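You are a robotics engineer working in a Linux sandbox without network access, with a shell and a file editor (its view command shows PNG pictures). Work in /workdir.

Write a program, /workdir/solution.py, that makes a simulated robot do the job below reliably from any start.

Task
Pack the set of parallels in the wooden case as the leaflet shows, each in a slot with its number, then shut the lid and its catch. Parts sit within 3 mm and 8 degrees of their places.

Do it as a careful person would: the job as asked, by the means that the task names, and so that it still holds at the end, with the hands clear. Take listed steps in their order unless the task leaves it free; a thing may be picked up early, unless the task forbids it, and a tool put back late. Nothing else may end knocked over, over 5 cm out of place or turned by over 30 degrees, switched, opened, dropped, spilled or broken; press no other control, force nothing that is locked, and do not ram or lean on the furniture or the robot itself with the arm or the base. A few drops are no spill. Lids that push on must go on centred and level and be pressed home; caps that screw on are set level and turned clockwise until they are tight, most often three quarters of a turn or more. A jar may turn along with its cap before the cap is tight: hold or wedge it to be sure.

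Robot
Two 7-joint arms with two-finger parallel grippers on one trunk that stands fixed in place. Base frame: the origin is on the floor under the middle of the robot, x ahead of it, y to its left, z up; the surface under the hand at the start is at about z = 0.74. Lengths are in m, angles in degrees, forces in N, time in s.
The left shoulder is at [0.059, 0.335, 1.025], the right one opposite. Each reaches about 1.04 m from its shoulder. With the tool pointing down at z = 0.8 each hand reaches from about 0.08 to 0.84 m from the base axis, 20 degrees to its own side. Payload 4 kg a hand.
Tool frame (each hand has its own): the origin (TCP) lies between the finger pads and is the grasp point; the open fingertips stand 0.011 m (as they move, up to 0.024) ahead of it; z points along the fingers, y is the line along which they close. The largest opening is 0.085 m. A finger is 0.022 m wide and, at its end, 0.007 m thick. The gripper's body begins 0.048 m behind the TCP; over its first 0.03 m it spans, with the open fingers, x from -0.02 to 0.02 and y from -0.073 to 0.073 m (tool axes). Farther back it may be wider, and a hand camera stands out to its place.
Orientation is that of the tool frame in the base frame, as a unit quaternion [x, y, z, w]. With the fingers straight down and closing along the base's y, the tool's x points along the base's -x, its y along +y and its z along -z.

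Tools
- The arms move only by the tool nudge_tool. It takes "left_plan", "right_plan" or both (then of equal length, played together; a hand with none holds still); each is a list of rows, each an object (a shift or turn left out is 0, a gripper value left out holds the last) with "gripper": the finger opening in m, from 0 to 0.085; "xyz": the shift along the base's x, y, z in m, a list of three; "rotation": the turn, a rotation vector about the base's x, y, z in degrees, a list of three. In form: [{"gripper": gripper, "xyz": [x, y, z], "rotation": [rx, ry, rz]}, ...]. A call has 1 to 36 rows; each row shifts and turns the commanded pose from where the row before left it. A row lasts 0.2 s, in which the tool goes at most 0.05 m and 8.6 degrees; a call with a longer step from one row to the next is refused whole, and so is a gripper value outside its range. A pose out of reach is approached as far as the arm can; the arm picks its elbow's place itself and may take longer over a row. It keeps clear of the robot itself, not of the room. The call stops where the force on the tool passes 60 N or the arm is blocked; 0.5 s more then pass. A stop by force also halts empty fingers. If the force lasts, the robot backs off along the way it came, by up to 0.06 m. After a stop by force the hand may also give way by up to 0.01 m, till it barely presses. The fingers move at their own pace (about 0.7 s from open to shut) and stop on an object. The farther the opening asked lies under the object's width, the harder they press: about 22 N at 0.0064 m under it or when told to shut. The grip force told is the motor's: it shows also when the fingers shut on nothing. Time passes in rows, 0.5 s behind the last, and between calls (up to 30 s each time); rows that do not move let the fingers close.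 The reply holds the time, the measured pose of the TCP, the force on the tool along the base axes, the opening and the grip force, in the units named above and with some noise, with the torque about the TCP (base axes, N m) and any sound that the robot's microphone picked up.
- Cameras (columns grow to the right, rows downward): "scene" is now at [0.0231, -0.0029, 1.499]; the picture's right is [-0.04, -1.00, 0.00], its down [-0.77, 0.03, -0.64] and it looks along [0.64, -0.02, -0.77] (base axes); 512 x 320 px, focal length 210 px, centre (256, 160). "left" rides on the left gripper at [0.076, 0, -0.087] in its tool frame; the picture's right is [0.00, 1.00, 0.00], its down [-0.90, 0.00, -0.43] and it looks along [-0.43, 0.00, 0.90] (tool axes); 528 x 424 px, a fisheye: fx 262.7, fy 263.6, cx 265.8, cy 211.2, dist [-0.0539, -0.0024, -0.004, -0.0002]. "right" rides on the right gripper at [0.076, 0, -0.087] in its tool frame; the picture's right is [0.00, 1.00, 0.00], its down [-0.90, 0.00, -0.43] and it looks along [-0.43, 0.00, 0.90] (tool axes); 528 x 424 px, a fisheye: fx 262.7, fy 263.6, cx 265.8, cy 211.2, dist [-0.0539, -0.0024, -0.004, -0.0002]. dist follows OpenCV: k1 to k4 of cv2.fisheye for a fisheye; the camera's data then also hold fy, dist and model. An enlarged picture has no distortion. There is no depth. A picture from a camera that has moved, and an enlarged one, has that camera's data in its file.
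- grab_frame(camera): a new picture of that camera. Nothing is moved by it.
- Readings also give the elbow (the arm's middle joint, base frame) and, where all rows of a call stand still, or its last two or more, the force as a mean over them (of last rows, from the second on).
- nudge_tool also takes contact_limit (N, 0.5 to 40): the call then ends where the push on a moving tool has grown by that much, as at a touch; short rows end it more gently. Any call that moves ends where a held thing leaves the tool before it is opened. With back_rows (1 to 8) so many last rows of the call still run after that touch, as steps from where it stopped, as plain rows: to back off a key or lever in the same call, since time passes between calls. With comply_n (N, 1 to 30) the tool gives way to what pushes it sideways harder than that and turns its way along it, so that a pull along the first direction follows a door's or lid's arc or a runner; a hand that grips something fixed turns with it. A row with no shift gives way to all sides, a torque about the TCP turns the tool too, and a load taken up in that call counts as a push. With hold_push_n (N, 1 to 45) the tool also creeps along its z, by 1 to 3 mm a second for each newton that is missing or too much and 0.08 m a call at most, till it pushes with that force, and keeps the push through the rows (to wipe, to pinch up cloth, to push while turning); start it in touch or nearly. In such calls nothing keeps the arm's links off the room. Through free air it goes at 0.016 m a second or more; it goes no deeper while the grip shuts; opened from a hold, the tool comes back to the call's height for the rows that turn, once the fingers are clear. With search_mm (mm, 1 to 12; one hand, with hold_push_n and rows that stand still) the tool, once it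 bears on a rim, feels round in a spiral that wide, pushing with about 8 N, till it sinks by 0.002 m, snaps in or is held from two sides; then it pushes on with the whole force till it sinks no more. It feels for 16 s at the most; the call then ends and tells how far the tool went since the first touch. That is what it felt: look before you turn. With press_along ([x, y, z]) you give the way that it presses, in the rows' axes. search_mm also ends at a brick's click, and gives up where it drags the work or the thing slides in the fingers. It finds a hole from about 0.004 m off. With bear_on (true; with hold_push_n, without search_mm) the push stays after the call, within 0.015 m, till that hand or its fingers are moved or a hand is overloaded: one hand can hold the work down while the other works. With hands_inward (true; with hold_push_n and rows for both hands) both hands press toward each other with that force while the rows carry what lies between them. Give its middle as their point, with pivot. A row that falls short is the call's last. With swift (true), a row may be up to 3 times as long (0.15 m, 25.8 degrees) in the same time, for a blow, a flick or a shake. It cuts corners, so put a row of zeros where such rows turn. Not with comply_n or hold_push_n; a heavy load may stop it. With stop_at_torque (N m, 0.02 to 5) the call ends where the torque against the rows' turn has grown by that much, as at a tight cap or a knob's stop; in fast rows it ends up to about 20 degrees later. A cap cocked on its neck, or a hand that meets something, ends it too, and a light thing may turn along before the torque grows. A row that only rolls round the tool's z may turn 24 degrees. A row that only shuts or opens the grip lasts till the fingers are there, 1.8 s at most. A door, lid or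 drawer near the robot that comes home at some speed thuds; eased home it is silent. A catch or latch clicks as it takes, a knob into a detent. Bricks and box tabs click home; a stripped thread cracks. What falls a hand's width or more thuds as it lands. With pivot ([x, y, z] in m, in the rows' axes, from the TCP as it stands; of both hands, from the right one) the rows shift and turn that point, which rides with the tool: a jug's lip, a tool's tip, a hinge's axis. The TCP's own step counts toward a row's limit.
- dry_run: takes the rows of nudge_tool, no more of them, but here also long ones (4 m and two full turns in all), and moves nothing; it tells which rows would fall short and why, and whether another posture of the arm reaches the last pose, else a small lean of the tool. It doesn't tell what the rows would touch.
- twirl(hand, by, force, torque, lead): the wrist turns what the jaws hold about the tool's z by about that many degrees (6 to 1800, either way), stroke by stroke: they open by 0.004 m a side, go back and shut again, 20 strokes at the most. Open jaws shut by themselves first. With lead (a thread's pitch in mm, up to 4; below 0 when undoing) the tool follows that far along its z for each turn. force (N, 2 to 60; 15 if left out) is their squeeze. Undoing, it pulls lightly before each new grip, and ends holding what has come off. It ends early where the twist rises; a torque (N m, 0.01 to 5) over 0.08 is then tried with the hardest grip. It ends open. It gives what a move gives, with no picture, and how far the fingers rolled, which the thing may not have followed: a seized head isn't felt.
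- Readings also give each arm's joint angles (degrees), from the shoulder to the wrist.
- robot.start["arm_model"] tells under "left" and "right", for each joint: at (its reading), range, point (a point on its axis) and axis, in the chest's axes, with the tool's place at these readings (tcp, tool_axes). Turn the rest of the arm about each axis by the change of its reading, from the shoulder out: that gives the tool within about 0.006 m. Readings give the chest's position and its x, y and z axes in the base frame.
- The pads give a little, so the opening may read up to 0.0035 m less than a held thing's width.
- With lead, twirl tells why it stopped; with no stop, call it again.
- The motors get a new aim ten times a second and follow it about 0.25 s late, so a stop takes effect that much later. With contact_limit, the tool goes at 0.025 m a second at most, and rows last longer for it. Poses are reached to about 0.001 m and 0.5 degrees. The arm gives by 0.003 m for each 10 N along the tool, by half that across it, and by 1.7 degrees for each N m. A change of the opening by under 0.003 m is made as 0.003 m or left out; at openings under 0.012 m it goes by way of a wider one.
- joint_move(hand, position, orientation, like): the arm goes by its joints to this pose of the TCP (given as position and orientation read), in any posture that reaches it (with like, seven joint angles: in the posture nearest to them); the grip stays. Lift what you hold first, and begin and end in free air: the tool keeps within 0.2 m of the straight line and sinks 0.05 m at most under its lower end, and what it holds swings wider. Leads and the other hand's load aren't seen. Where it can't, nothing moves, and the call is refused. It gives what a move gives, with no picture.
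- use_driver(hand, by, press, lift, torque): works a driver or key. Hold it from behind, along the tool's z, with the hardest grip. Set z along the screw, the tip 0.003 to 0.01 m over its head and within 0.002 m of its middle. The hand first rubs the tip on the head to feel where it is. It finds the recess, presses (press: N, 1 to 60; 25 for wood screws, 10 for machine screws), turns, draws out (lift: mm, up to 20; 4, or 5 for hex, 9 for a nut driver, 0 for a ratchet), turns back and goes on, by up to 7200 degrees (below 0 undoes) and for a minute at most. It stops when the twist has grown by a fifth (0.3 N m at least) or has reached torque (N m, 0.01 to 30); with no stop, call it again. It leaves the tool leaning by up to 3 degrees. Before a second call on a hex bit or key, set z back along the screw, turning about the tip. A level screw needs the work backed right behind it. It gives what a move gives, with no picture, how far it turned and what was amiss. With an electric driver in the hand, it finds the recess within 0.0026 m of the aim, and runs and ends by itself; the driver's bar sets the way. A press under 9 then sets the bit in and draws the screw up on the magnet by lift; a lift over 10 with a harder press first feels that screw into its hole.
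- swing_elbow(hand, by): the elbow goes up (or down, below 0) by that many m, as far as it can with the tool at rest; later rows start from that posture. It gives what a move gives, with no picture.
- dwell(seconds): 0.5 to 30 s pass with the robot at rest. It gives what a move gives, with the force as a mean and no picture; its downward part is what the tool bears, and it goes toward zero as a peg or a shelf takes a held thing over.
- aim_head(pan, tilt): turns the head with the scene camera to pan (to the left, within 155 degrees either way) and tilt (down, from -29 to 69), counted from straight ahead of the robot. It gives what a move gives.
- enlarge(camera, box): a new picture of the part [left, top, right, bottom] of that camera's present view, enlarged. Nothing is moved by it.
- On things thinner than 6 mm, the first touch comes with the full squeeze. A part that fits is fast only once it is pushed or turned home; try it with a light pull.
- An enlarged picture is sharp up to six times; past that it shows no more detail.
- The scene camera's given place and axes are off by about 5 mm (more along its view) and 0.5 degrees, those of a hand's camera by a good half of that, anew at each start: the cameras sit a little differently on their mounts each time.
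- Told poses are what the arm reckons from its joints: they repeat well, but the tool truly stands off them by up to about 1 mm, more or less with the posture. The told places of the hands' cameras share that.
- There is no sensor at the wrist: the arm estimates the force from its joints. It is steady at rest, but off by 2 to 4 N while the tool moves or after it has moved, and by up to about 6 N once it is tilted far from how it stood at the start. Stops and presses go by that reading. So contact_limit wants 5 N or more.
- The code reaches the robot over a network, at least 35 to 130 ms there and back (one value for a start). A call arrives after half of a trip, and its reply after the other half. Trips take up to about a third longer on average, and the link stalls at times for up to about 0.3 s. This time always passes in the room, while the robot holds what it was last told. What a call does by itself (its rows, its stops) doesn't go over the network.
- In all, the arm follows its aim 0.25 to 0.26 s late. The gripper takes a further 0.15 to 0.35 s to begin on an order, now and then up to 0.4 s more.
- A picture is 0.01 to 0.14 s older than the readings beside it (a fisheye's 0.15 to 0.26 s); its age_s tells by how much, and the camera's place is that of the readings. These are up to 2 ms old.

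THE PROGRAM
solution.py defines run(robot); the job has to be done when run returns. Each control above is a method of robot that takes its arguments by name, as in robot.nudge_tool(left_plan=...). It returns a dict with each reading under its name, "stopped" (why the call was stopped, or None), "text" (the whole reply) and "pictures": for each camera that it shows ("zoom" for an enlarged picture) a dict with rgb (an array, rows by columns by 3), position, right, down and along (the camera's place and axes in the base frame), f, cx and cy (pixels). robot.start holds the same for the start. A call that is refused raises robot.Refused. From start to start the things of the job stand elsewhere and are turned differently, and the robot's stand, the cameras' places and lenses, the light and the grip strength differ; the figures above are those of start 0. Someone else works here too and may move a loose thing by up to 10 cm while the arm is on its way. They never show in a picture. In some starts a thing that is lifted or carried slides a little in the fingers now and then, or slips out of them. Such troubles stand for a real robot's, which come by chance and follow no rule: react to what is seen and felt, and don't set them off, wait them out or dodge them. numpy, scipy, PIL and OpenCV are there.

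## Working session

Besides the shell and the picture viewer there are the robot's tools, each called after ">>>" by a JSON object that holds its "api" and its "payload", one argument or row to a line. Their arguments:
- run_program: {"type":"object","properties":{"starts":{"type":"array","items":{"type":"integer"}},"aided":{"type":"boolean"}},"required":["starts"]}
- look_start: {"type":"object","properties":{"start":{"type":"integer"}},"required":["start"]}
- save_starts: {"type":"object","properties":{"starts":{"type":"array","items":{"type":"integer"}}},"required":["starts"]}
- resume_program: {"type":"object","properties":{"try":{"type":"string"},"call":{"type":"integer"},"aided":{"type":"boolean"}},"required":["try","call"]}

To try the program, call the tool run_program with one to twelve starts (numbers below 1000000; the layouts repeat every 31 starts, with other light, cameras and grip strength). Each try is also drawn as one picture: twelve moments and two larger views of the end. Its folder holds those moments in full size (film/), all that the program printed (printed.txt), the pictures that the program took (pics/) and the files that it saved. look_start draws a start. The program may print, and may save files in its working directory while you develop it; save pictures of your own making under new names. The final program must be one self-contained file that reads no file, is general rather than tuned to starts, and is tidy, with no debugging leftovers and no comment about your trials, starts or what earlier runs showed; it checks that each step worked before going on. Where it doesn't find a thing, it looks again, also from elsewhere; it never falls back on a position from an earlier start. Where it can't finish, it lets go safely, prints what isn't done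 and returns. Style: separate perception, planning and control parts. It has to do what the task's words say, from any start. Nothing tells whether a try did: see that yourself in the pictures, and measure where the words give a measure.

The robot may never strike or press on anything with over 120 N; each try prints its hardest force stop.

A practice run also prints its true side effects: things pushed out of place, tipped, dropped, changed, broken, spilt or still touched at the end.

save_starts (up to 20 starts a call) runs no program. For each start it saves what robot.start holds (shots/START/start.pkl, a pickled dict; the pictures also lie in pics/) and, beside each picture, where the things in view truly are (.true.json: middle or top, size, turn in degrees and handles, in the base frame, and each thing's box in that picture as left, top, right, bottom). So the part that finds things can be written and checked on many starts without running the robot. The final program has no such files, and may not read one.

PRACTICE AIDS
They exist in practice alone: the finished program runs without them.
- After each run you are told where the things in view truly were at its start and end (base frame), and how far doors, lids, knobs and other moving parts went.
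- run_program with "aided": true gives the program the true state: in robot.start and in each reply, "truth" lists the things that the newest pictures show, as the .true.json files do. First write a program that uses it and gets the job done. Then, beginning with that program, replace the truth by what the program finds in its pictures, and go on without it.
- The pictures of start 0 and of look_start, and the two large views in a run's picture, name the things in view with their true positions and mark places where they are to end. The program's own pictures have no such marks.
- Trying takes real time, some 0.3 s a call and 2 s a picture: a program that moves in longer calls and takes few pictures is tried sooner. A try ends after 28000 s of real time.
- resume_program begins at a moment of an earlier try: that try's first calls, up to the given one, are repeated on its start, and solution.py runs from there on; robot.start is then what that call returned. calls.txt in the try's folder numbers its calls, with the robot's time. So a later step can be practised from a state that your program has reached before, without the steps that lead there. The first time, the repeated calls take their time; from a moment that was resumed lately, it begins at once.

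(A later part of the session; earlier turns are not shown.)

View /workdir/runs/026_start90/film.png

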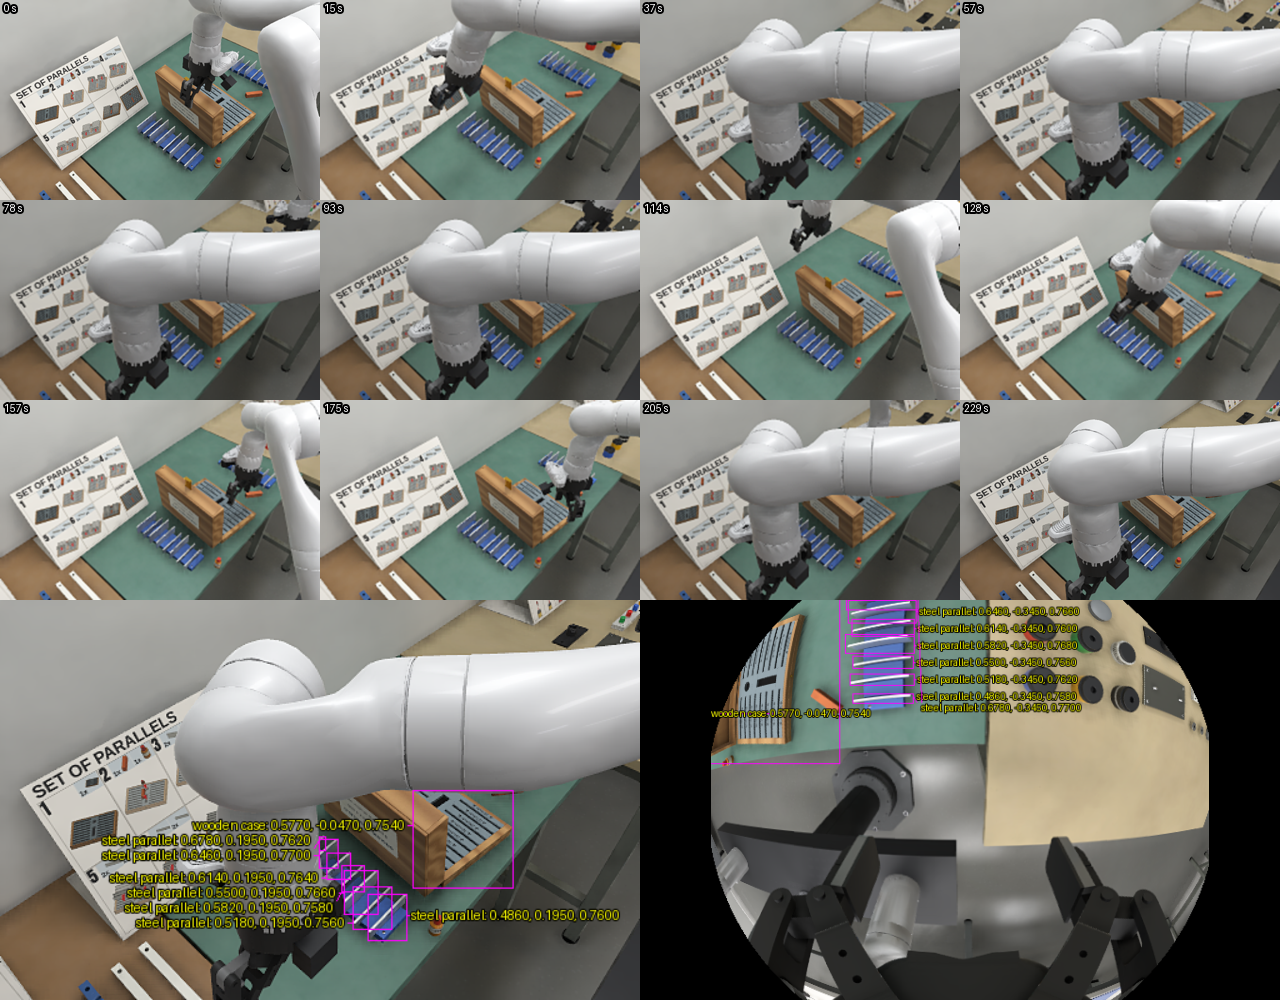

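```bash
cd /workdir; cat src/40_survey.py
```

```text
class Scout:
    """Moves the hands' cameras about to find out where things are."""

    def __init__(self, robot):
        self.arms = [Arm(robot, 'left'), Arm(robot, 'right')]
        self.reaches = [arm.reach for arm in self.arms]
        self.bench = None

    # ---- sharing the room ----
    def other(self, arm):
        return self.arms[1 - self.arms.index(arm)]

    def boxes_for(self, arm):
        """All that an arm must keep clear of, the other arm with its load too."""
        other = self.other(arm)
        load = [] if other.load is None else [other.load.kind.box(other.tool @ other.load.frame)]
        return self.bench.boxes() + other.reach.boxes(other.tool, other.opening) + load

    def rest(self, arm):
        pose = np.array([0.42, 0.48 * arm.side, TABLE_Z + 0.33, 0.0, 0.0, 0.0])
        if pose_distance(arm.aim, pose) > 0.02:
            arm.travel(pose, self.boxes_for(arm))
        arm.untwist()

    def use(self, arm):
        """Takes the other arm out of this one's way."""
        self.rest(self.other(arm))
        if arm.is_twisted() and arm.load is None:
            self.rest(arm)
        return arm

    def arm_of(self, reach):
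        return self.use(self.arms[self.reaches.index(reach)])

    def nearest_arm(self, point):
        return min(self.arms, key=lambda arm: abs(point[1] - arm.reach.shoulder[1]))

    def overlook(self, arm, x, y):
        """The pose that puts a hand's camera high over a place of the bench."""
        eye = np.array([x, y, TABLE_Z + 0.45])
        pose = np.r_[eye, 0.0, 20 * DEG * heading(arm.reach.outward(eye))[:2]]
        pose[:3] -= pose_axes(pose)[0] @ CAMERA_PLACE
        return pose

    def close_views(self, arm, points, eyes, yaws=None):
        """Up to four enlarged pictures of the points, each from another place."""
        boxes, tried = self.bench.boxes(), []
        for pose in vantages(arm.reach, arm.aim, points, eyes, arm.balls(), boxes,
                             self.bench.lid_boxes(), yaws):
            eye = pose_frame(pose)(CAMERA_PLACE)
            if all(np.linalg.norm((eye - other)[:2]) > 0.055 for other in tried):
                tried.append(eye)
                self.use(arm).travel(pose, boxes, rest=2)
                yield arm.zoom(points)
            if len(tried) == 4:
                return

    # ---- the first look round ----
    def survey(self):
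        views = [arm.first_view for arm in self.arms]
        for arm in self.arms:
            arm.follow([np.r_[arm.aim[:2], TABLE_Z + 0.4, arm.aim[3:]]])
            arm.untwist()
            arm.follow([self.overlook(arm, 0.65, 0.33 * arm.side)], rest=1)
            views.append(arm.look())
        left = self.arms[0]
        for x, y in ((0.68, 0.03), (0.76, 0.1), (0.6, 0.0)):
            left.follow([self.overlook(left, x, y)], rest=1)
            views.append(left.look())
            case = find_case(views[-1])
            if case is not None:
                break
        else:
            raise Trouble('the case was not found')
        self.bench = lay_out(views, case)
        for view in self.wide_views(case.p) if len(self.bench.racks) < 2 else ():
            views.append(view)
            self.bench = lay_out(views, case)
            if len(self.bench.racks) > 1:
                break
        for arm in self.arms:
            self.calibrate(arm)
        self.read_racks()
        for kind in (STONE, BOTTLE):
            self.search(kind, views=views)

    def calibrate(self, arm):
        """Finds how a hand's camera sits on its mount, by the case as seen from two sides."""
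        views, cases = [], []
        for side in (1, -1, 1, -1):
            case = self.bench.case
            points, eyes = case(1.15 * ARROWS[[0, 7, 24, 31]]), eyes_over(case.p, 0.2)
            yaws = arm.reach.outward(case.p) + side * np.arange(70, 111, 20) * DEG
            view = next(self.close_views(arm, points, eyes, yaws), None)
            if view is not None:
                _, rough = match_case(view, case, 0.16, np.arange(-2, 3) * DEG, MM)
                views.append(view)
                cases.append(refine_case(view, rough, rough.p, [], calibrated=False))
            if view is None or cases[-1] is None:
                self.find_case_again(arm)
                views, cases = [], []
            if len(views) == 2:
                arm.mount, case = fit_mount(views, cases)
                log('CAL', arm.hand, arm.mount.p / MM, Rotation.from_matrix(arm.mount.R).as_rotvec(degrees=True), case.p, case.yaw / DEG)
                return self.bench.place_case(case)
        raise Trouble('the case could not be seen closely')

    def read_racks(self):
        """Notes the parallels that stand in the racks."""
        found = []
        for rack in self.bench.racks:
            top, best = rack.shifted(20 * MM * UP), []
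            points = Box(top, np.array([0.13, 0.055, 0.0])).points()
            for view in self.close_views(self.nearest_arm(rack.p), points, eyes_over(top.p, 0.24)):
                best = max(best, find_parallels(view, rack), key=len)
                if len(best) == len(SIZES):
                    break
            found += best
        self.bench.parts += name_parallels(found)
        log('RACK', [(p.kind.name[:2], (p.frame.p[:2] / MM).round().tolist()) for p in self.bench.parts])

    # ---- looking again ----
    def find_case_again(self, arm):
        last = self.bench.case.p
        for shift in (0, 0, 0), (0.06, 0.06, 0), (-0.06, -0.06, 0):
            self.use(arm).travel(self.overlook(arm, *(last + shift)[:2]), self.bench.boxes(), rest=2)
            case = find_case(arm.look())
            log('CASE AGAIN', show(case and self.bench.case.inverse() @ case))
            if case is not None:
                return self.bench.place_case(case)
        raise Trouble('the case was not found again')

    def wide_views(self, near):
        """Pictures from high over the bench, the first of them near a point."""
        places = [np.array([x, y]) for x in (0.55, 0.75) for y in (-0.3, -0.1, 0.1, 0.3)]
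        for place in sorted(places, key=lambda place: np.linalg.norm(place - near[:2])):
            arm = self.use(self.nearest_arm(place))
            arm.travel(self.overlook(arm, *place), self.bench.boxes(), rest=2)
            yield arm.look()

    def likely_places(self, kind, near, views):
        """Points near which a part may be: where it was lost, and where its colour shows."""
        bench = self.bench
        if near is not None:
            yield near
        screens = bench.screens() + ([] if kind in (STONE, BOTTLE) else [case_box(bench.case).grown(5 * MM)])
        for some in itertools.chain([views], ([view] for view in self.wide_views(bench.case.p if near is None else near))):
            spots = [spot for view in some for spot in sightings(view, kind, bench.top, screens)]
            log('SPOTS', kind.name, [(p[:2].round(3).tolist(), round(a * 1e6)) for p, a in spots])
            yield from (point for point, _ in sorted(spots, key=lambda spot: -spot[1])[:2])
        yield from bench.case(rectangle(*INSERT_HALF / 2))

    def search(self, kind, near=None, views=()):
        """Finds a part of a kind that is not where it was last seen, and notes it."""
        known, tried = self.bench.count(kind), []
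        for point in self.likely_places(kind, near, views):
            if all(np.linalg.norm((point - other)[:2]) > 0.03 for other in tried):
                tried.append(point)
                leads = [part.box().frame.p for part in self.examine(kind, point)]
                for lead in [lead for lead in leads if np.linalg.norm((lead - point)[:2]) > 0.045][:1]:
                    self.examine(kind, lead)
                if self.bench.count(kind) > known:
                    return
        raise Trouble(f'the {kind.name} was not found')

    def views_around(self, point):
        """Enlarged pictures of a place on the bench from several sides."""
        point, arm, views = np.r_[point[:2], INSERT_Z], self.nearest_arm(point), []
        for arm in (arm, self.other(arm)):
            if len(views) < 3:
                views += self.close_views(arm, point + rectangle(0.09, 0.09), eyes_around(point, 0.2))
        return views

    def examine(self, kind, point):
        """Notes the parts that have turned up or moved near a point, and returns them."""
        bench, views = self.bench, self.views_around(point)
        if len(views) < 2:
            return []
        moved = seem_moved(views, bench)
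        strays = [part for part in bench.loose() if part.astray and part not in moved
                  and part.kind is kind and np.linalg.norm((part.box().frame.p - point)[:2]) < 10 * MM]
        for part in moved + strays:
            bench.take(part)
        count = len(bench.parts)
        bottle = find_bottle(views, point, bench.screens()) if kind is BOTTLE else None
        if bottle is not None:
            bench.note(BOTTLE, bottle)
        for part in iter(partial(find_block, views, bench), None):
            bench.note(part.kind, part.frame)
        found = bench.parts[count:]
        bench.parts += [part for part in moved if part.kind in bench.missing() and not any(
            new.kind is part.kind and new.box().distance(part.frame.p) < 0.03 for new in found)]
        log('FOUND', kind.name, 'near', point[:2], len(views), 'moved', [p.kind.name[:2] for p in moved], found=found)
        return sorted(found + moved, key=lambda part: part.kind is not kind)
```

```bash
cd /workdir; cat src/12_see_parts.py
```

```text
# ---- the bench and the loose parts ----------------------------------------------------
def blobs(mask, least):
    count, labels, stats, _ = cv2.connectedComponentsWithStats(mask.astype(np.uint8))
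    return [labels == k for k in range(1, count) if stats[k, cv2.CC_STAT_AREA] >= least]


def footprint(points):
    """The least level rectangle around some points: its frame, length and width."""
    middle, spans, angle = cv2.minAreaRect(points[:, :2].astype(np.float32))
    yaw = wrap((angle + (90 if spans[0] < spans[1] else 0)) * DEG, np.pi)
    return Frame.level(*middle, points[0, 2], yaw), max(spans), min(spans)


def blanked(view, image, boxes):
    """A copy of an image of a view, with zeros where the boxes and the fingers show."""
    image = image.copy()
    for box in list(boxes) + view.fingers:
        pixels = np.clip(view.project(box.points(0.03)), -2000, 2000).astype(np.int32)
        cv2.fillConvexPoly(image, cv2.convexHull(pixels), 0)
    return image


class BenchMap:
    """A picture laid flat on the bench, without the parts of it that some boxes take up."""

    def __init__(self, view, screens):
        self.view = view
        self.patch = Patch(Frame.level(0.67, 0.0, TABLE_Z), (0.42, 0.66), 1.5 * MM)
        rgb = view.colours(self.patch.points)
        clear = blanked(view, np.ones(view.rgb.shape[:2], np.float32), screens)
        self.seen = (view.sample(clear, self.patch.points) > 0.5) & (rgb.max(axis=-1) > 45)
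        self.red, self.blue = np.moveaxis(cv2.blur(hues(rgb), (2, 2)) - view.tint, -1, 0)
        self.green = self.seen & (np.hypot(self.red, self.blue) < 0.13)
        self.light = brightness(rgb) - np.median(brightness(rgb)[self.green])

    def racks(self):
        """The blue racks on the green, each with a mark for how well it shows."""
        blue = ~spread(~spread(self.seen & (self.blue > 0.45), 8), 8)
        for blob in blobs(blue, 4000):
            top = self.view.at_height(self.patch.points[blob], TABLE_Z + RACK_SIZE[2])
            frame, length, width = footprint(top)
            miss = abs(length - RACK_SIZE[0]) + abs(width - RACK_SIZE[1])
            around = spread(blob, 10) & ~spread(blob, 4) & self.seen & (self.blue < 0.4)
            if miss < 0.06 and self.green[around].sum() > 0.4 * around.sum():
                sight = frame.p - self.view.camera.p
                yield 1 - 10 * miss + 0.3 * np.linalg.norm(sight[:2]) / sight[2], frame

    def top(self):
        """Points of the bench that show green."""
        return self.patch.points[~spread(~self.green, 4)][:, :2]

    def leaflet(self, bench):
        """The two ends of the foot of the leaflet, where it stands on the bench, or None."""
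        paper = self.seen & (self.light > 0.25) & (np.hypot(self.red - 0.35, self.blue - 0.08) < 0.2)
        paper &= bench.distance(self.patch.points) < 0
        paper = ~spread(~spread(spread(~spread(~paper, 3), 3), 6), 6)
        sheets = blobs(paper, 2500)
        if not sheets:
            return None
        points = self.patch.points[max(sheets, key=np.sum)]
        foot = points[points[:, 0] < points[:, 0].min() + 0.03]
        return foot.min(axis=0), foot.max(axis=0)


def block_outline(kind, height, eye):
    """The edges of a block that an eye sees; the face that looks at it counts the most."""
    half, faces = np.r_[kind.size[:2], height] / 2 - kind.bevel, []
    for axis, sign in itertools.product(range(3), (1, -1)):
        spans = np.delete(np.diag(half), axis, axis=0)
        centre = sign * half[axis] * np.eye(3)[axis] - height / 2 * UP
        sight = unit(eye - centre)
        u, v = spans - np.outer(spans @ sight, sight)
        breadth = 2 * np.linalg.norm(np.cross(u, v)) / max(np.linalg.norm(u), np.linalg.norm(v))
        if sign * sight[axis] > 0 and breadth > 1.5 * MM:
            faces.append((sign * sight[axis], sides(centre + rectangle(1, 1)[:, :2] @ spans)))
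    lines = {}
    for rank, (_, edges) in enumerate(sorted(faces, key=lambda face: -face[0])):
        for a, b in edges:
            lines.setdefault(tuple((a + b).round(6)), trace([(a, b)], 4 if rank else 12))
    return np.vstack(list(lines.values()))


def bottle_outline(height, eye):
    """The rims and the flanks of the oil bottle that an eye sees."""
    cap, body = BOTTLE.top[0] / 2, BOTTLE.size[0] / 2
    outward = np.array([heading(a * DEG) for a in range(0, 360, 15)])
    parts = []
    for radius, depth, whole in ((cap, 0, eye[2] > 0), (cap, CAP_HEIGHT, False),
                                 (body, BOTTLE_SHOULDER, eye[2] > 0), (body, height, eye[2] < -height)):
        rim = np.stack([radius * outward - depth * UP, np.cross(UP, outward)], axis=1)
        parts.append(rim[whole | (outward @ eye > radius)])
    if np.linalg.norm(eye[:2]) > 0.3 * np.linalg.norm(eye):
        across = unit(np.cross(UP, eye))
        parts.append(trace([(s * r * across - a * UP, s * r * across - b * UP) for s in (1, -1)
                            for r, a, b in ((cap, 0, CAP_HEIGHT), (body, BOTTLE_SHOULDER, height))], 5))
    return np.vstack(parts)


def fit_part(views, kind, frame, freedom, screens=(), sunk=0.0):
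    """A part's frame near the given one, and how clearly it shows there, from 0 to 1.

    The freedom counts in level axes, x heading the way of the part's.
    """
    level, height = Frame.level(*frame.p, frame.yaw), kind.height - sunk
    tilt, eyes = level.inverse() @ frame, [frame.local(view.camera.p) for view in views]
    outlines = [bottle_outline(height, eye) if kind.is_round else block_outline(kind, height, eye)
                for eye in eyes]
    fitted, support = fit_outline(views, [o @ tilt.R.T for o in outlines], level, freedom, screens)
    return fitted @ tilt, support.mean()


def fit_held(view, kind, frame):
    """The frame of a part in the fingers: as it was gripped, slid down or, seldom, turned."""
    pads, fits = [box.grown(1.3 * MM) for box in view.fingers[::3]], []
    for drop, freedom, doubt in ((0, leeway(0.8, 0.4, 0.3, 0, 0.15, 0.2), 0.0),
                                 (5, leeway(0.8, 0.4, 1.4, 0, 0.15, 0.2), 0.04),
                                 (3, leeway(2.0, 0.4, 2.5, 0, 3.0, 0.2), 0.15)):
        fitted, clear = fit_part([view], kind, frame.shifted(-drop * MM * UP), freedom, pads)
        fits.append((clear - doubt, fitted))
    log('  held', [(round(c, 2), show(frame.inverse() @ f)) for c, f in fits])
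    clear, fitted = max(fits, key=lambda fit: fit[0])
    return fitted if clear > 0.3 else frame


def find_at_seat(view, kind, seat, screens):
    """The seat if a part shows in it; its frame if it rests on the rim; None if it is not there."""
    lying = [(seat, 0.6), (seat.shifted(RECESS_DEPTH * UP), 1.5)]
    for end in () if kind.is_round else (-1, 1):
        foot = seat([end * kind.size[0] / 2, 0.0, -kind.height])
        tilted = seat.turned(end * RECESS_DEPTH / kind.size[0] * seat.R[:, 1], foot)
        lying.append((tilted.shifted(-end * 3 * MM * seat.R[:, 0]), 2.0))
    fits = [fit_part([view], kind, frame, leeway(along, 0.7, 0.3, 0, 0.1, 0.3), screens, RECESS_DEPTH)
            for frame, along in lying]
    log('  seated', np.round([fit[1] for fit in fits], 2), show(seat.inverse() @ fits[0][0]))
    frame, clear = max([(seat, fits[0][1])] + fits[1:], key=lambda fit: fit[1])
    return frame if clear > 0.38 else None


def find_parallels(view, rack):
    """For each parallel that stands across a rack, its frame and clearness if of each size."""
    kind, step = PARALLELS[34], 0.5 * MM
    around = Frame.level(*rack.p[:2], RACK_FLOOR_Z + kind.height, rack.yaw + np.pi / 2)
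    fine = Patch(around, np.array(kind.top) / 2 + 4 * MM, step)
    pattern = np.float32((np.abs(fine.xy) < np.array(kind.top) / 2).all(axis=-1))
    places = Patch(around, (12 * MM, RACK_SIZE[0] / 2 + 10 * MM), step)
    flat = view.colours(Patch(around, (fine.count + places.count) * step, step).points).mean(axis=-1)
    scores = cv2.matchTemplate(flat, cv2.GaussianBlur(pattern, (0, 0), 1.0), cv2.TM_CCOEFF_NORMED)
    outline, found = trace(sides(rectangle(*np.array(kind.top) / 2)), 12), []
    while scores.max() > 0.45:
        _, (column, row) = peak(scores)
        scores[max(int(row) - 20, 0):int(row) + 21] = 0
        fits = []
        for kind in PARALLELS.values():
            top = Frame(view.at_height(places.point(column, row), RACK_FLOOR_Z + kind.height), around.R)
            frame, support = fit_outline([view], [outline], top, leeway(2, 0.6, 0, 0, 0, 0.7))
            fits.append((frame, support.mean()))
        if max(clear for _, clear in fits) > 0.45:
            found.append(fits)
    return found


def name_parallels(found):
    """The parts that best explain such fits, with at most a pair of each size."""
    clear = np.array([[clear for _, clear in fits] for fits in found]).reshape(-1, len(SIZES))
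    rows, columns = linear_sum_assignment(np.repeat(clear, 2, axis=1), maximize=True)
    return [Part(PARALLELS[SIZES[k]], found[row][k][0]) for row, k in zip(rows, columns // 2)]


# ---- searching for a part that may lie anyhow -----------------------------------------
def sightings(view, kind, top, screens):
    """Points of the bench where a wide picture has the colour of a kind, with the areas."""
    patch = Patch(Frame(np.r_[top.frame.p[:2], TABLE_Z + 10 * MM]), top.half[:2] - 15 * MM, 1.5 * MM)
    mask = view.sample(blanked(view, view.mask(kind.colours), screens), patch.points) > 0.5
    for blob in blobs(spread(mask, 3), 100):
        solid = blob & ~spread(~mask, 1)
        if solid.sum() > 5:
            yield patch.points[solid].mean(axis=0), (blob & mask).sum() * patch.step ** 2


def frame_along(origin, x):
    """A frame with a given x axis and a level y axis."""
    y = unit(np.cross(UP, x) + 1e-9)
    return Frame(origin, np.array([x, y, np.cross(x, y)]).T)


def gaps(points, boxes):
    return np.min([box.distance(points) for box in boxes], axis=0)


def block_edges(half, step):
    """Points along the twelve edges of a block, and for each the axis along which it runs."""
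    points, runs = [], []
    for run, signs in itertools.product(range(3), itertools.product((-1, 1), repeat=2)):
        ticks = np.linspace(-1, 1, int(2 * half[run] / step) + 2)[1:-1]
        points += [np.insert(np.array(signs, float), run, tick) * half for tick in ticks]
        runs += [run] * len(ticks)
    return np.array(points), np.array(runs)


class Clues:
    """An enlarged picture, with what the known things hide in it and which edges they explain."""

    def __init__(self, view, fixtures, parts):
        self.view, size = view, np.array(view.rgb.shape[1::-1])
        grid = np.dstack(np.meshgrid(*[np.arange(1, count, 3) for count in size]))
        rays = unit(np.dstack([(grid - view.centre) / view.focal, np.ones(grid.shape[:2])])) @ view.camera.R.T
        boxes = [part.box() for part in parts]
        depth = np.min([box.entry(view.camera.p, rays) for box in fixtures + boxes + view.fingers], axis=0)
        self.depth = cv2.resize(np.float32(np.minimum(depth, 2)), size, interpolation=cv2.INTER_NEAREST)
        known = np.zeros(size[::-1], bool)
        for box in boxes:
            points = box.frame(block_edges(box.half, MM)[0])
            columns, rows = view.project(points[self.open(points[None])[0]]).round().clip(0, size - 1).astype(int).T
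            known[rows, columns] = True
        self.fresh = np.float32(1 - 0.85 * spread(known, 3))

    def open(self, points):
        """Whether no known thing hides the points."""
        return np.linalg.norm(points - self.view.camera.p, axis=-1) < self.view.sample(self.depth, points) + 3 * MM

    def edges(self, points, along):
        """How clearly edges show at the points, and how much that tells."""
        return self.view.edges(points, along), self.open(points) * self.view.sample(self.fresh, points)


def free_edges(clues, length, colours, solids):
    """Frames on edges of a length and colour that no known thing explains, x along them."""
    ends = []
    for a, b in itertools.combinations([clue.view for clue in clues], 2):
        normals = unit(np.cross(b.lines[:, 0], b.lines[:, 1]))
        depths = normals @ (b.camera.p - a.camera.p) / (a.lines @ normals.T)
        ends.append((a.camera.p + a.lines[:, :, None] * depths[..., None]).swapaxes(1, 2).reshape(-1, 2, 3))
    ends = np.vstack(ends)
    middles, spans = ends.mean(axis=1), ends[:, 1] - ends[:, 0]
    sizes = np.linalg.norm(spans, axis=1)
    likely = (np.abs(middles[:, 2] - TABLE_Z - 0.055) < 0.055) & (sizes > 0.25 * length) & (sizes < 1.1 * length)
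    likely[likely] = gaps(middles[likely], solids) > 0.5 * MM
    if not likely.any():
        return []
    middles, ways = middles[likely, None][:30000], unit(spans[likely, None])[:30000]
    points = middles + ways * np.linspace(-length, length, 81)[:, None]
    clear, weight = np.array([clue.edges(points, ways) for clue in clues]).swapaxes(0, 1)
    clear *= [clue.view.sample(np.float32(spread(clue.view.mask(colours), 3)), points) for clue in clues]
    support = ((clear * weight).sum(axis=0) + 0.1) / (weight.sum(axis=0) + 1)
    scores = sliding_window_view(support, 45, axis=1) @ np.r_[-2, -2, np.ones(41), -2, -2] / 41
    frames = []
    for k in np.argsort(-scores.max(axis=1))[:600]:
        middle, way = points[k, scores[k].argmax() + 22], ways[k, 0]
        tips = middle + np.outer([-0.5, 0.5], length * way)
        if len(frames) < 24 and all(np.abs(frame.local(tips) * [0.04, 1, 1]).max() > 2.5 * MM for frame in frames):
            frames.append(frame_along(middle, way))
    return frames


def rate_blocks(clues, kind, frames):
    """How much blocks at some frames explain of the pictures.

    Steel faces that look up are bright and plain, with clear edges; the others mirror the bench.
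    """
    half = np.array(kind.size) / 2
    axes = np.array([frame.R for frame in frames])
    middles = np.array([frame.p for frame in frames]) - half[2] * axes[:, :, 2]
    local, runs = block_edges(half, 5 * MM)
    normals = np.sign(local) * (1 - np.eye(3)[runs])
    inner = np.array(list(itertools.product(np.linspace(-0.9, 0.9, 10), (-1, 1), (-0.65, -0.2, 0.2, 0.65)))) * half
    total = 0.0
    for clue in clues:
        eyes = np.einsum('ni,nij->nj', clue.view.camera.p - middles, axes)[:, None]
        facing = normals * unit(eyes - local)
        expected = 0.12 + 0.3 * np.clip(normals * axes[:, None, 2] * (facing > 0), 0, 1).max(axis=-1)
        clear, weight = clue.edges(middles[:, None] + local @ axes.transpose(0, 2, 1), axes[:, :, runs].swapaxes(1, 2))
        total = total + ((clear - expected) * weight * np.clip(facing.max(axis=-1) / 0.25, 0, 1)).sum(axis=1)
        points, side = middles[:, None] + inner @ axes.transpose(0, 2, 1), np.sign(inner[:, 1])
        weight = clue.open(points) * np.clip(side * axes[:, 2:, 1], 0, 1) * (side * unit(eyes)[..., 1] > 0.25)
        clear = np.maximum(*[clue.view.edges(points, axes[:, None, :, run]) for run in (0, 2)])
        total = total - (clear * weight).sum(axis=1)
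    return total / len(clues) / 40


def resting_frames(edge, run, kind, solids, floors):
    """Frames in which a block rests on known things, with an edge along one of its axes there."""
    half, order = np.array(kind.size) / 2, np.roll(np.arange(3), run)
    axes = np.vstack([edge.R @ turn(np.outer(np.arange(0, 360, 3) * DEG, [1, 0, 0]))[:, :, order]] * 2)
    middles = edge.p - np.einsum('nij,nj->ni', axes, np.repeat([[0, 1, 1], [0, -1, 1]], 120, axis=0)[:, order] * half)
    points = middles[:, None] + Box(Frame(np.zeros(3)), half).points(12 * MM) @ axes.transpose(0, 2, 1)
    under, around = [gaps(points, boxes[:1] + [box for box in boxes if box.distance(edge.p) < 0.11]).min(axis=1)
                     for boxes in (floors, solids)]
    rests = (under > -2.5 * MM) & (around < 4 * MM)
    return [Frame(middle + half[2] * R[:, 2], R) for middle, R in zip(middles[rests], axes[rests])]


def nudged_frames(part):
    """Frames in which an upright part may be after a knock: slid along or tipped sideways."""
    foot = part.frame(-part.kind.height * UP)
    return [part.frame.turned(roll * DEG * part.frame.R[:, 0], foot).shifted(slide * MM * part.frame.R[:, 0])
            for roll in np.arange(-24, 24.1, 1.5) for slide in range(-20, 21, 4)]


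def bottle_guesses(views, near, screens):
    """Frames in which the pictures may show the oil bottle, by its red cap and amber body."""
    def carve(colours, middle, half):
        masks = [blanked(view, view.mask(colours), screens) for view in views]
        patch = Patch(Frame(np.r_[middle[:2], TABLE_Z]), (half, half), 1.5 * MM)
        points = patch.points + np.arange(0, 0.09, 1.5 * MM)[:, None, None, None] * UP
        flat = points.reshape(-1, points.shape[2], 3)
        votes = np.sum([view.sample(mask, flat) > 0.5 for view, mask in zip(views, masks)], axis=0)
        return points, votes.reshape(points.shape[:3])

    points, votes = carve(('cap', 'stone'), near, 0.12)
    fill = uniform_filter(votes ** 2.0, 7) - uniform_filter(votes ** 2.0, 21)
    if fill.max() < 1:
        return []
    cap = points[np.unravel_index(fill.argmax(), fill.shape)]
    cap = points[(np.linalg.norm(points - cap, axis=-1) < 12 * MM) & (votes == votes.max())].mean(axis=0)
    points, votes = carve(('oil',), cap, 0.04)
    body = points[(np.linalg.norm(points - cap, axis=-1) < 40 * MM) & (votes >= max(votes.max(), 2))]
    ways = [UP] + ([unit(cap - body.mean(axis=0)), unit((cap - body.mean(axis=0)) * [1, 1, 0])] if len(body) else [])
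    return [frame_along(cap + CAP_HEIGHT / 2 * way, way) @ Frame(np.zeros(3), turn([0.0, np.pi / 2, 0.0]))
            for way in ways]


def flipped(kind, frame):
    return frame @ Frame(-kind.height * UP, turn([np.pi, 0.0, 0.0]))


def ink_under_top(views, kind, frame):
    """How much print shows where a parallel has its number, just under its top."""
    ink = []
    for view in views:
        face = np.array([0.0, np.sign(frame.local(view.camera.p)[1]) * kind.size[1] / 2, -5 * MM])
        patch = Patch(frame @ Frame(face, turn([np.pi / 2, 0.0, 0.0])), (7 * MM, 1.5 * MM), 0.25 * MM)
        ink.append(brightness(view.colours(patch.points)).std())
    return np.median(ink)


def settled(kind, frame):
    """The frame made level and set on the floor under it, as far as it nearly is so."""
    corners, axis = kind.box(frame).points(), np.abs(frame.R[2]).argmax()
    level = frame.turned(upturn(frame.R[:, axis] * np.sign(frame.R[2, axis])), corners.mean(axis=0))
    if np.linalg.norm(kind.box(level).points() - corners, axis=1).max() > 2 * MM:
        return frame
    rises = FLOORS - kind.box(level).points()[:, 2].min()
    rise = rises[np.abs(rises).argmin()]
    return level.shifted(rise * UP) if abs(rise) < 2 * MM else level


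def colour_share(views, kind, frame, screens):
    """How much of a block's uppermost face the pictures show, and in the block's colour."""
    half, axis = np.array(kind.size) / 2, np.abs(frame.R[2]).argmax()
    out = np.eye(3)[axis]
    face = Box(kind.box(frame).frame @ Frame(np.sign(frame.R[2, axis]) * half * out), (half - MM) * (1 - out))
    points = face.points(4 * MM)[None]
    return np.mean([view.sample(view.mask(kind.colours), points) * view.shows(points, screens) for view in views])


def find_bottle(views, near, screens):
    """The frame of the oil bottle, however it lies, if some close pictures show it; or None."""
    fits = [fit_part(views, BOTTLE, guess, leeway(2, 2, 3, 6, 6, 6), screens)
            for guess in bottle_guesses(views, near, screens)]
    frame, clear = max(fits, key=lambda fit: fit[1], default=(None, 0.0))
    return settled(BOTTLE, frame) if clear > 0.33 else None


def is_rightly_sized(clues, kind, frame):
    """Whether no parallel of the next size explains the pictures clearly better."""
    rivals = [rate_blocks(clues, other, [frame, frame @ Frame((other.height - kind.height) * UP)]).max()
              for other in PARALLELS.values() if 0 < abs(other.height - kind.height) < 5 * MM]
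    return kind is STONE or max(rivals) < rate_blocks(clues, kind, [frame])[0] + 0.03


def seem_moved(views, bench):
    """The loose blocks whose places some close pictures show, but not the blocks themselves."""
    clues = [Clues(view, bench.furniture(), []) for view in views]
    return [part for part in bench.loose() if not part.kind.is_round
            and sum(view.shows(part.frame.p, bench.screens(without=part), 40) for view in views) > 1
            and rate_blocks(clues, part.kind, [part.frame])[0] < 0.12]


def find_block(views, bench):
    """A block that the bench lacks and some close pictures show, or None."""
    solids, floors, screens = bench.boxes(), bench.boxes(sunk=RECESS_DEPTH), bench.screens()
    clues = [Clues(view, bench.furniture(), bench.parts) for view in views]
    edges, guesses, fits = cache(partial(free_edges, clues, solids=solids)), [], []
    for kind in bench.missing()[:4]:
        groups = [(0.0, resting_frames(edge, run, kind, solids, floors))
                  for run in ((0,) if kind is STONE else (0, 2)) for edge in edges(kind.size[run], kind.colours)]
        groups += [(0.1, nudged_frames(part)) for part in bench.former
                   if part.kind is kind and any(view.shows(part.frame.p) for view in views)]
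        for bonus, frames in groups:
            rates = rate_blocks(clues, kind, frames) if frames else np.zeros(1)
            if rates.max() > 0.02:
                guesses.append((rates.max() + bonus, bonus, kind, frames[rates.argmax()]))
    for _, bonus, kind, guess in sorted(guesses, key=lambda guess: -guess[0])[:6]:
        frame = settled(kind, fit_part(views, kind, guess, leeway(2, 0.6, 0.6, 2, 0.7, 0.5), screens)[0])
        rate = rate_blocks(clues, kind, [frame])[0]
        log('  guess', kind.name, round(_, 2), round(rate, 2), kind.box(frame).frame.p.round(3), frame.R[2].round(2), round(float(colour_share(views, kind, frame, screens)), 2), is_rightly_sized(clues, kind, frame))
        if rate > 0.2 and colour_share(views, kind, frame, screens) > 0.25 and is_rightly_sized(clues, kind, frame):
            fits.append((rate + bonus + 0.04 * (np.abs(frame.R[2]).max() > 0.9999), kind, frame))
    if not fits:
        return None
    rate, kind, frame = max(fits, key=lambda fit: fit[0])
    log(rate=rate)
    ways, lying = (frame, flipped(kind, frame)), kind is not STONE and abs(frame.R[2, 2]) < 0.9
    return Part(kind, max(ways, key=lambda way: ink_under_top(views, kind, way) if lying else way.R[2, 2]))
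```

```bash
cd /workdir; cat src/00_head.py | sed -n 1,245p
```

```text
"""Packs a set of parallels into its wooden case, then shuts the lid and its catch.

The order is the leaflet's: oilstone and oil bottle, then the parallels from the tallest
pair (at the hinge) to the lowest, then the lid, then the catch.

The file has four parts: what is known of the things, perception, planning and control.
Lengths are in metres and angles in radians, but for the rows sent to the robot.
"""
import itertools
from contextlib import contextmanager
from dataclasses import dataclass, field, replace
from functools import cache, cached_property, partial

import cv2
import numpy as np
from numpy.lib.stride_tricks import sliding_window_view
from scipy.ndimage import uniform_filter
from scipy.optimize import least_squares, linear_sum_assignment
from scipy.sparse import csr_array
from scipy.sparse.csgraph import dijkstra
from scipy.spatial.transform import Rotation

MM = 0.001
DEG = np.pi / 180
UP = np.array([0.0, 0.0, 1.0])


class Trouble(Exception):
    """A step did not work."""


class Lost(Trouble):
    """A part is no longer where it was known to be."""

    def __init__(self, kind, point, how):
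        super().__init__(f'the {kind.name} {how}')
        self.kind, self.point = kind, point


# ======================================================================================
# The things and the robot
# ======================================================================================
TABLE_Z = 0.74

# The case's frame: origin in the middle of the insert's top, x along the slots, y to the hinge.
CASE_HALF, INSERT_HALF = np.array([137.3, 97.3]) * MM, np.array([124.6, 89.7]) * MM
CASE_HEIGHT = 28 * MM
INSERT_Z = TABLE_Z + CASE_HEIGHT
RECESS_DEPTH = 8 * MM
SLOT_X, SLOT_PITCH, SLOT_LENGTH, SLOT_WIDTH = 73.9 * MM, 22 * MM, 101.5 * MM, 4.8 * MM
SIZES = (46, 42, 38, 34, 30, 26, 22, 18)                # the slots' numbers, from the hinge on
SLOT_Y = {size: (3.5 - row) * SLOT_PITCH for row, size in enumerate(SIZES)}
POCKET_Y, POCKET_SIZE = -27.9 * MM, (17.7 * MM, 72.2 * MM)
HOLE_Y, HOLE_RADIUS = 52 * MM, 11.8 * MM
ARROW_SIZE = (6.4 * MM, 7.0 * MM)                       # the triangles beside each number
ARROWS = np.array([[side * SLOT_X + end * 21 * MM, y - 9 * MM, 0.0]
                   for side in (-1, 1) for end in (-1, 1) for y in SLOT_Y.values()])
HINGE = np.array([0.0, 99.0, 0.3]) * MM
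LID_OPEN, LID_LENGTH, LID_DEPTH, LID_WALL = 100 * DEG, 196.5 * MM, 48 * MM, 7.5 * MM
HASP_PIVOT = np.array([198.7, 18.0]) * MM               # along the lid, and up from its rim
HASP_LENGTH, HASP_WIDTH = 38 * MM, 26 * MM
HASP_OPEN, HASP_STOP = 80 * DEG, 100 * DEG

RACK_SIZE, RACK_FLOOR_Z = np.array([264.0, 70.0, 15.0]) * MM, TABLE_Z + 7 * MM
FLOORS = np.array([TABLE_Z, RACK_FLOOR_Z, TABLE_Z + RACK_SIZE[2], INSERT_Z - RECESS_DEPTH, INSERT_Z])
LEAFLET_HEIGHT, LEAFLET_LEAN = 0.305, 30 * DEG
CAP_HEIGHT, BOTTLE_SHOULDER = 15 * MM, 19 * MM          # both down from the oil bottle's top

UPPER_ARM, FOREARM, WRIST_TO_TCP = 0.4208, 0.3143, 0.3095
FINGER_WIDTH, FULL_OPENING = 22 * MM, 85 * MM
CAMERA_PLACE = np.array([0.0763, 0.0, -0.0866])         # in the tool's frame
CAMERA_AXES = np.array([[0.0, -0.9026, -0.4305], [1.0, 0.0, 0.0], [0.0, -0.4305, 0.9026]])


def unit(v):
    return v / np.linalg.norm(v, axis=-1, keepdims=True)


def wrap(angle, period=2 * np.pi):
    return (angle + period / 2) % period - period / 2


def turn(vector):
    """The rotation matrix of a rotation vector, or of several."""
    return Rotation.from_rotvec(vector).as_matrix()


def azimuth(v):
    return np.arctan2(v[..., 1], v[..., 0])


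def heading(angle):
    return np.array([np.cos(angle), np.sin(angle), 0.0])


def upturn(way):
    """The least turn, as a rotation vector, that makes a direction point up."""
    return np.cross(way, UP) / np.sinc(np.arccos(np.clip(way[2], -1, 1)) / np.pi)


@dataclass
class Frame:
    """A rigid frame: its origin, and its axes as columns."""
    p: np.ndarray
    R: np.ndarray = field(default_factory=lambda: np.eye(3))

    @staticmethod
    def level(x, y, z, yaw=0.0):
        return Frame(np.array([x, y, z], float), turn(yaw * UP))

    @property
    def yaw(self):
        return azimuth(self.R[:, 0])

    def __call__(self, points):
        return self.p + np.asarray(points) @ self.R.T

    def local(self, points):
        return (np.asarray(points) - self.p) @ self.R

    def __matmul__(self, other):
        return Frame(self(other.p), self.R @ other.R)

    def inverse(self):
        return Frame(-self.p @ self.R, self.R.T)

    def shifted(self, by):
        return Frame(self.p + by, self.R)

    def turned(self, vector, about):
        spin = turn(vector)
        return Frame(about + spin @ (self.p - about), spin @ self.R)


@dataclass
class Box:
    frame: Frame
    half: np.ndarray

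    @staticmethod
    def spanning(frame, low, high):
        low, high = np.array(low, float), np.array(high, float)
        return Box(frame @ Frame((low + high) / 2), (high - low) / 2)

    def grown(self, by):
        return Box(self.frame, self.half + by)

    def distance(self, points):
        d = np.abs(self.frame.local(points)) - self.half
        return np.linalg.norm(np.maximum(d, 0), axis=-1) + np.minimum(d.max(axis=-1), 0)

    def entry(self, eye, ways):
        """At what multiple of each way a sight line from the eye enters the box; infinite if never."""
        start, ways = self.frame.local(eye), ways @ self.frame.R + 1e-12
        near, far = (-start - np.sign(ways) * self.half) / ways, (np.sign(ways) * self.half - start) / ways
        near, far = np.maximum(near.max(axis=-1), 0), far.min(axis=-1)
        return np.where(near < far, near, np.inf)

    def hides(self, eye, points):
        return self.entry(eye, points - eye) < 1

    def points(self, step=np.inf):
        """Its corners, or points all through it."""
        ticks = [np.linspace(-h, h, int(2 * h / step) + 2) for h in self.half]
        return self.frame(np.array(list(itertools.product(*ticks))))


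@dataclass(frozen=True)
class Kind:
    """A kind of part. Its frame has the origin in the middle of its top, and x along it."""
    name: str
    size: tuple             # length, width and height
    top: tuple              # length and width of the top face
    seats: tuple            # x, y and turn of its places in the case
    colours: tuple
    bevel: float = 0.0      # how far inside its true edges it seems to end
    is_round: bool = False

    @property
    def height(self):
        return self.size[2]

    def box(self, frame):
        return Box(frame @ Frame(-self.height / 2 * UP), np.array(self.size) / 2)

    def seat(self, k):
        x, y, yaw = self.seats[k]
        return Frame.level(x, y, self.height - RECESS_DEPTH, yaw)


STONE = Kind('oilstone', (70 * MM, 16 * MM, 20 * MM), (70 * MM, 16 * MM),
             ((0, POCKET_Y, np.pi / 2),), ('stone',), 0.35 * MM)
BOTTLE = Kind('oil bottle', (22 * MM, 22 * MM, 44 * MM), (12.4 * MM, 12.4 * MM),
              ((0, HOLE_Y, 0),), ('cap', 'oil'), is_round=True)
PARALLELS = {size: Kind(f'{size} mm parallel', (100 * MM, 4 * MM, size * MM), (100 * MM, 4 * MM),
                        ((-SLOT_X, y, 0), (SLOT_X, y, 0)), ('steel',), 0.15 * MM)
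             for size, y in SLOT_Y.items()}
ALL_KINDS = (STONE, BOTTLE, *PARALLELS.values())

# How much redder and bluer than the green bench top things are, as logarithms.
HUES = {'bench': (0.0, 0.0), 'insert': (0.12, 0.13), 'steel': (0.24, 0.08), 'rack': (-0.05, 0.5),
        'wood': (0.48, -0.25), 'stone': (0.85, -0.28), 'cap': (0.8, 0.03), 'oil': (0.68, -0.58)}


@dataclass(eq=False)
class Part:
    kind: Kind
    frame: Frame
    seat: int = None        # which of its kind's seats it is packed in
    astray: bool = False    # whether it had to be searched for

    def box(self):
        return self.kind.box(self.frame)


def case_box(case):
    return Box.spanning(case, np.r_[-CASE_HALF, -CASE_HEIGHT], np.r_[CASE_HALF, 0])


def lid_frame(case, angle):
    """The lid opened by `angle`: origin on the hinge, axes like the case's when it is shut."""
    return case @ Frame(HINGE, turn([-angle, 0.0, 0.0]))


def hasp_frame(case, lid, angle):
    """The hasp raised by `angle` from the lid's front: origin on its pivot, -y along it."""
    pivot = np.array([0.0, -HASP_PIVOT[0], HASP_PIVOT[1]])
    return lid_frame(case, lid) @ Frame(pivot, turn([np.pi / 2 - angle, 0.0, 0.0]))


def tip_reach(opening):
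    """How far the fingertips stand ahead of the TCP; they swing back as the fingers open."""
    link, out = 57.2 * MM, opening / 2 - 5 * MM
    return 24 * MM - 0.93 * (link - np.sqrt(link ** 2 - out ** 2))


def finger_boxes(tool, opening):
    """The two fingers, the links behind them and the palm."""
    gap, tip = opening / 2 / MM + 0.3, tip_reach(opening) / MM
    spans = np.array([[[-12, gap, tip - 40], [12, gap + 14, tip + 1]],
                      [[-20, gap, -80], [20, gap + 40, tip - 40]],
                      [[-20, 0, -80], [20, 40, -50]]]) * MM
    return [Box.spanning(tool @ Frame.level(0, 0, 0, side), *span) for side in (0, np.pi) for span in spans]
```

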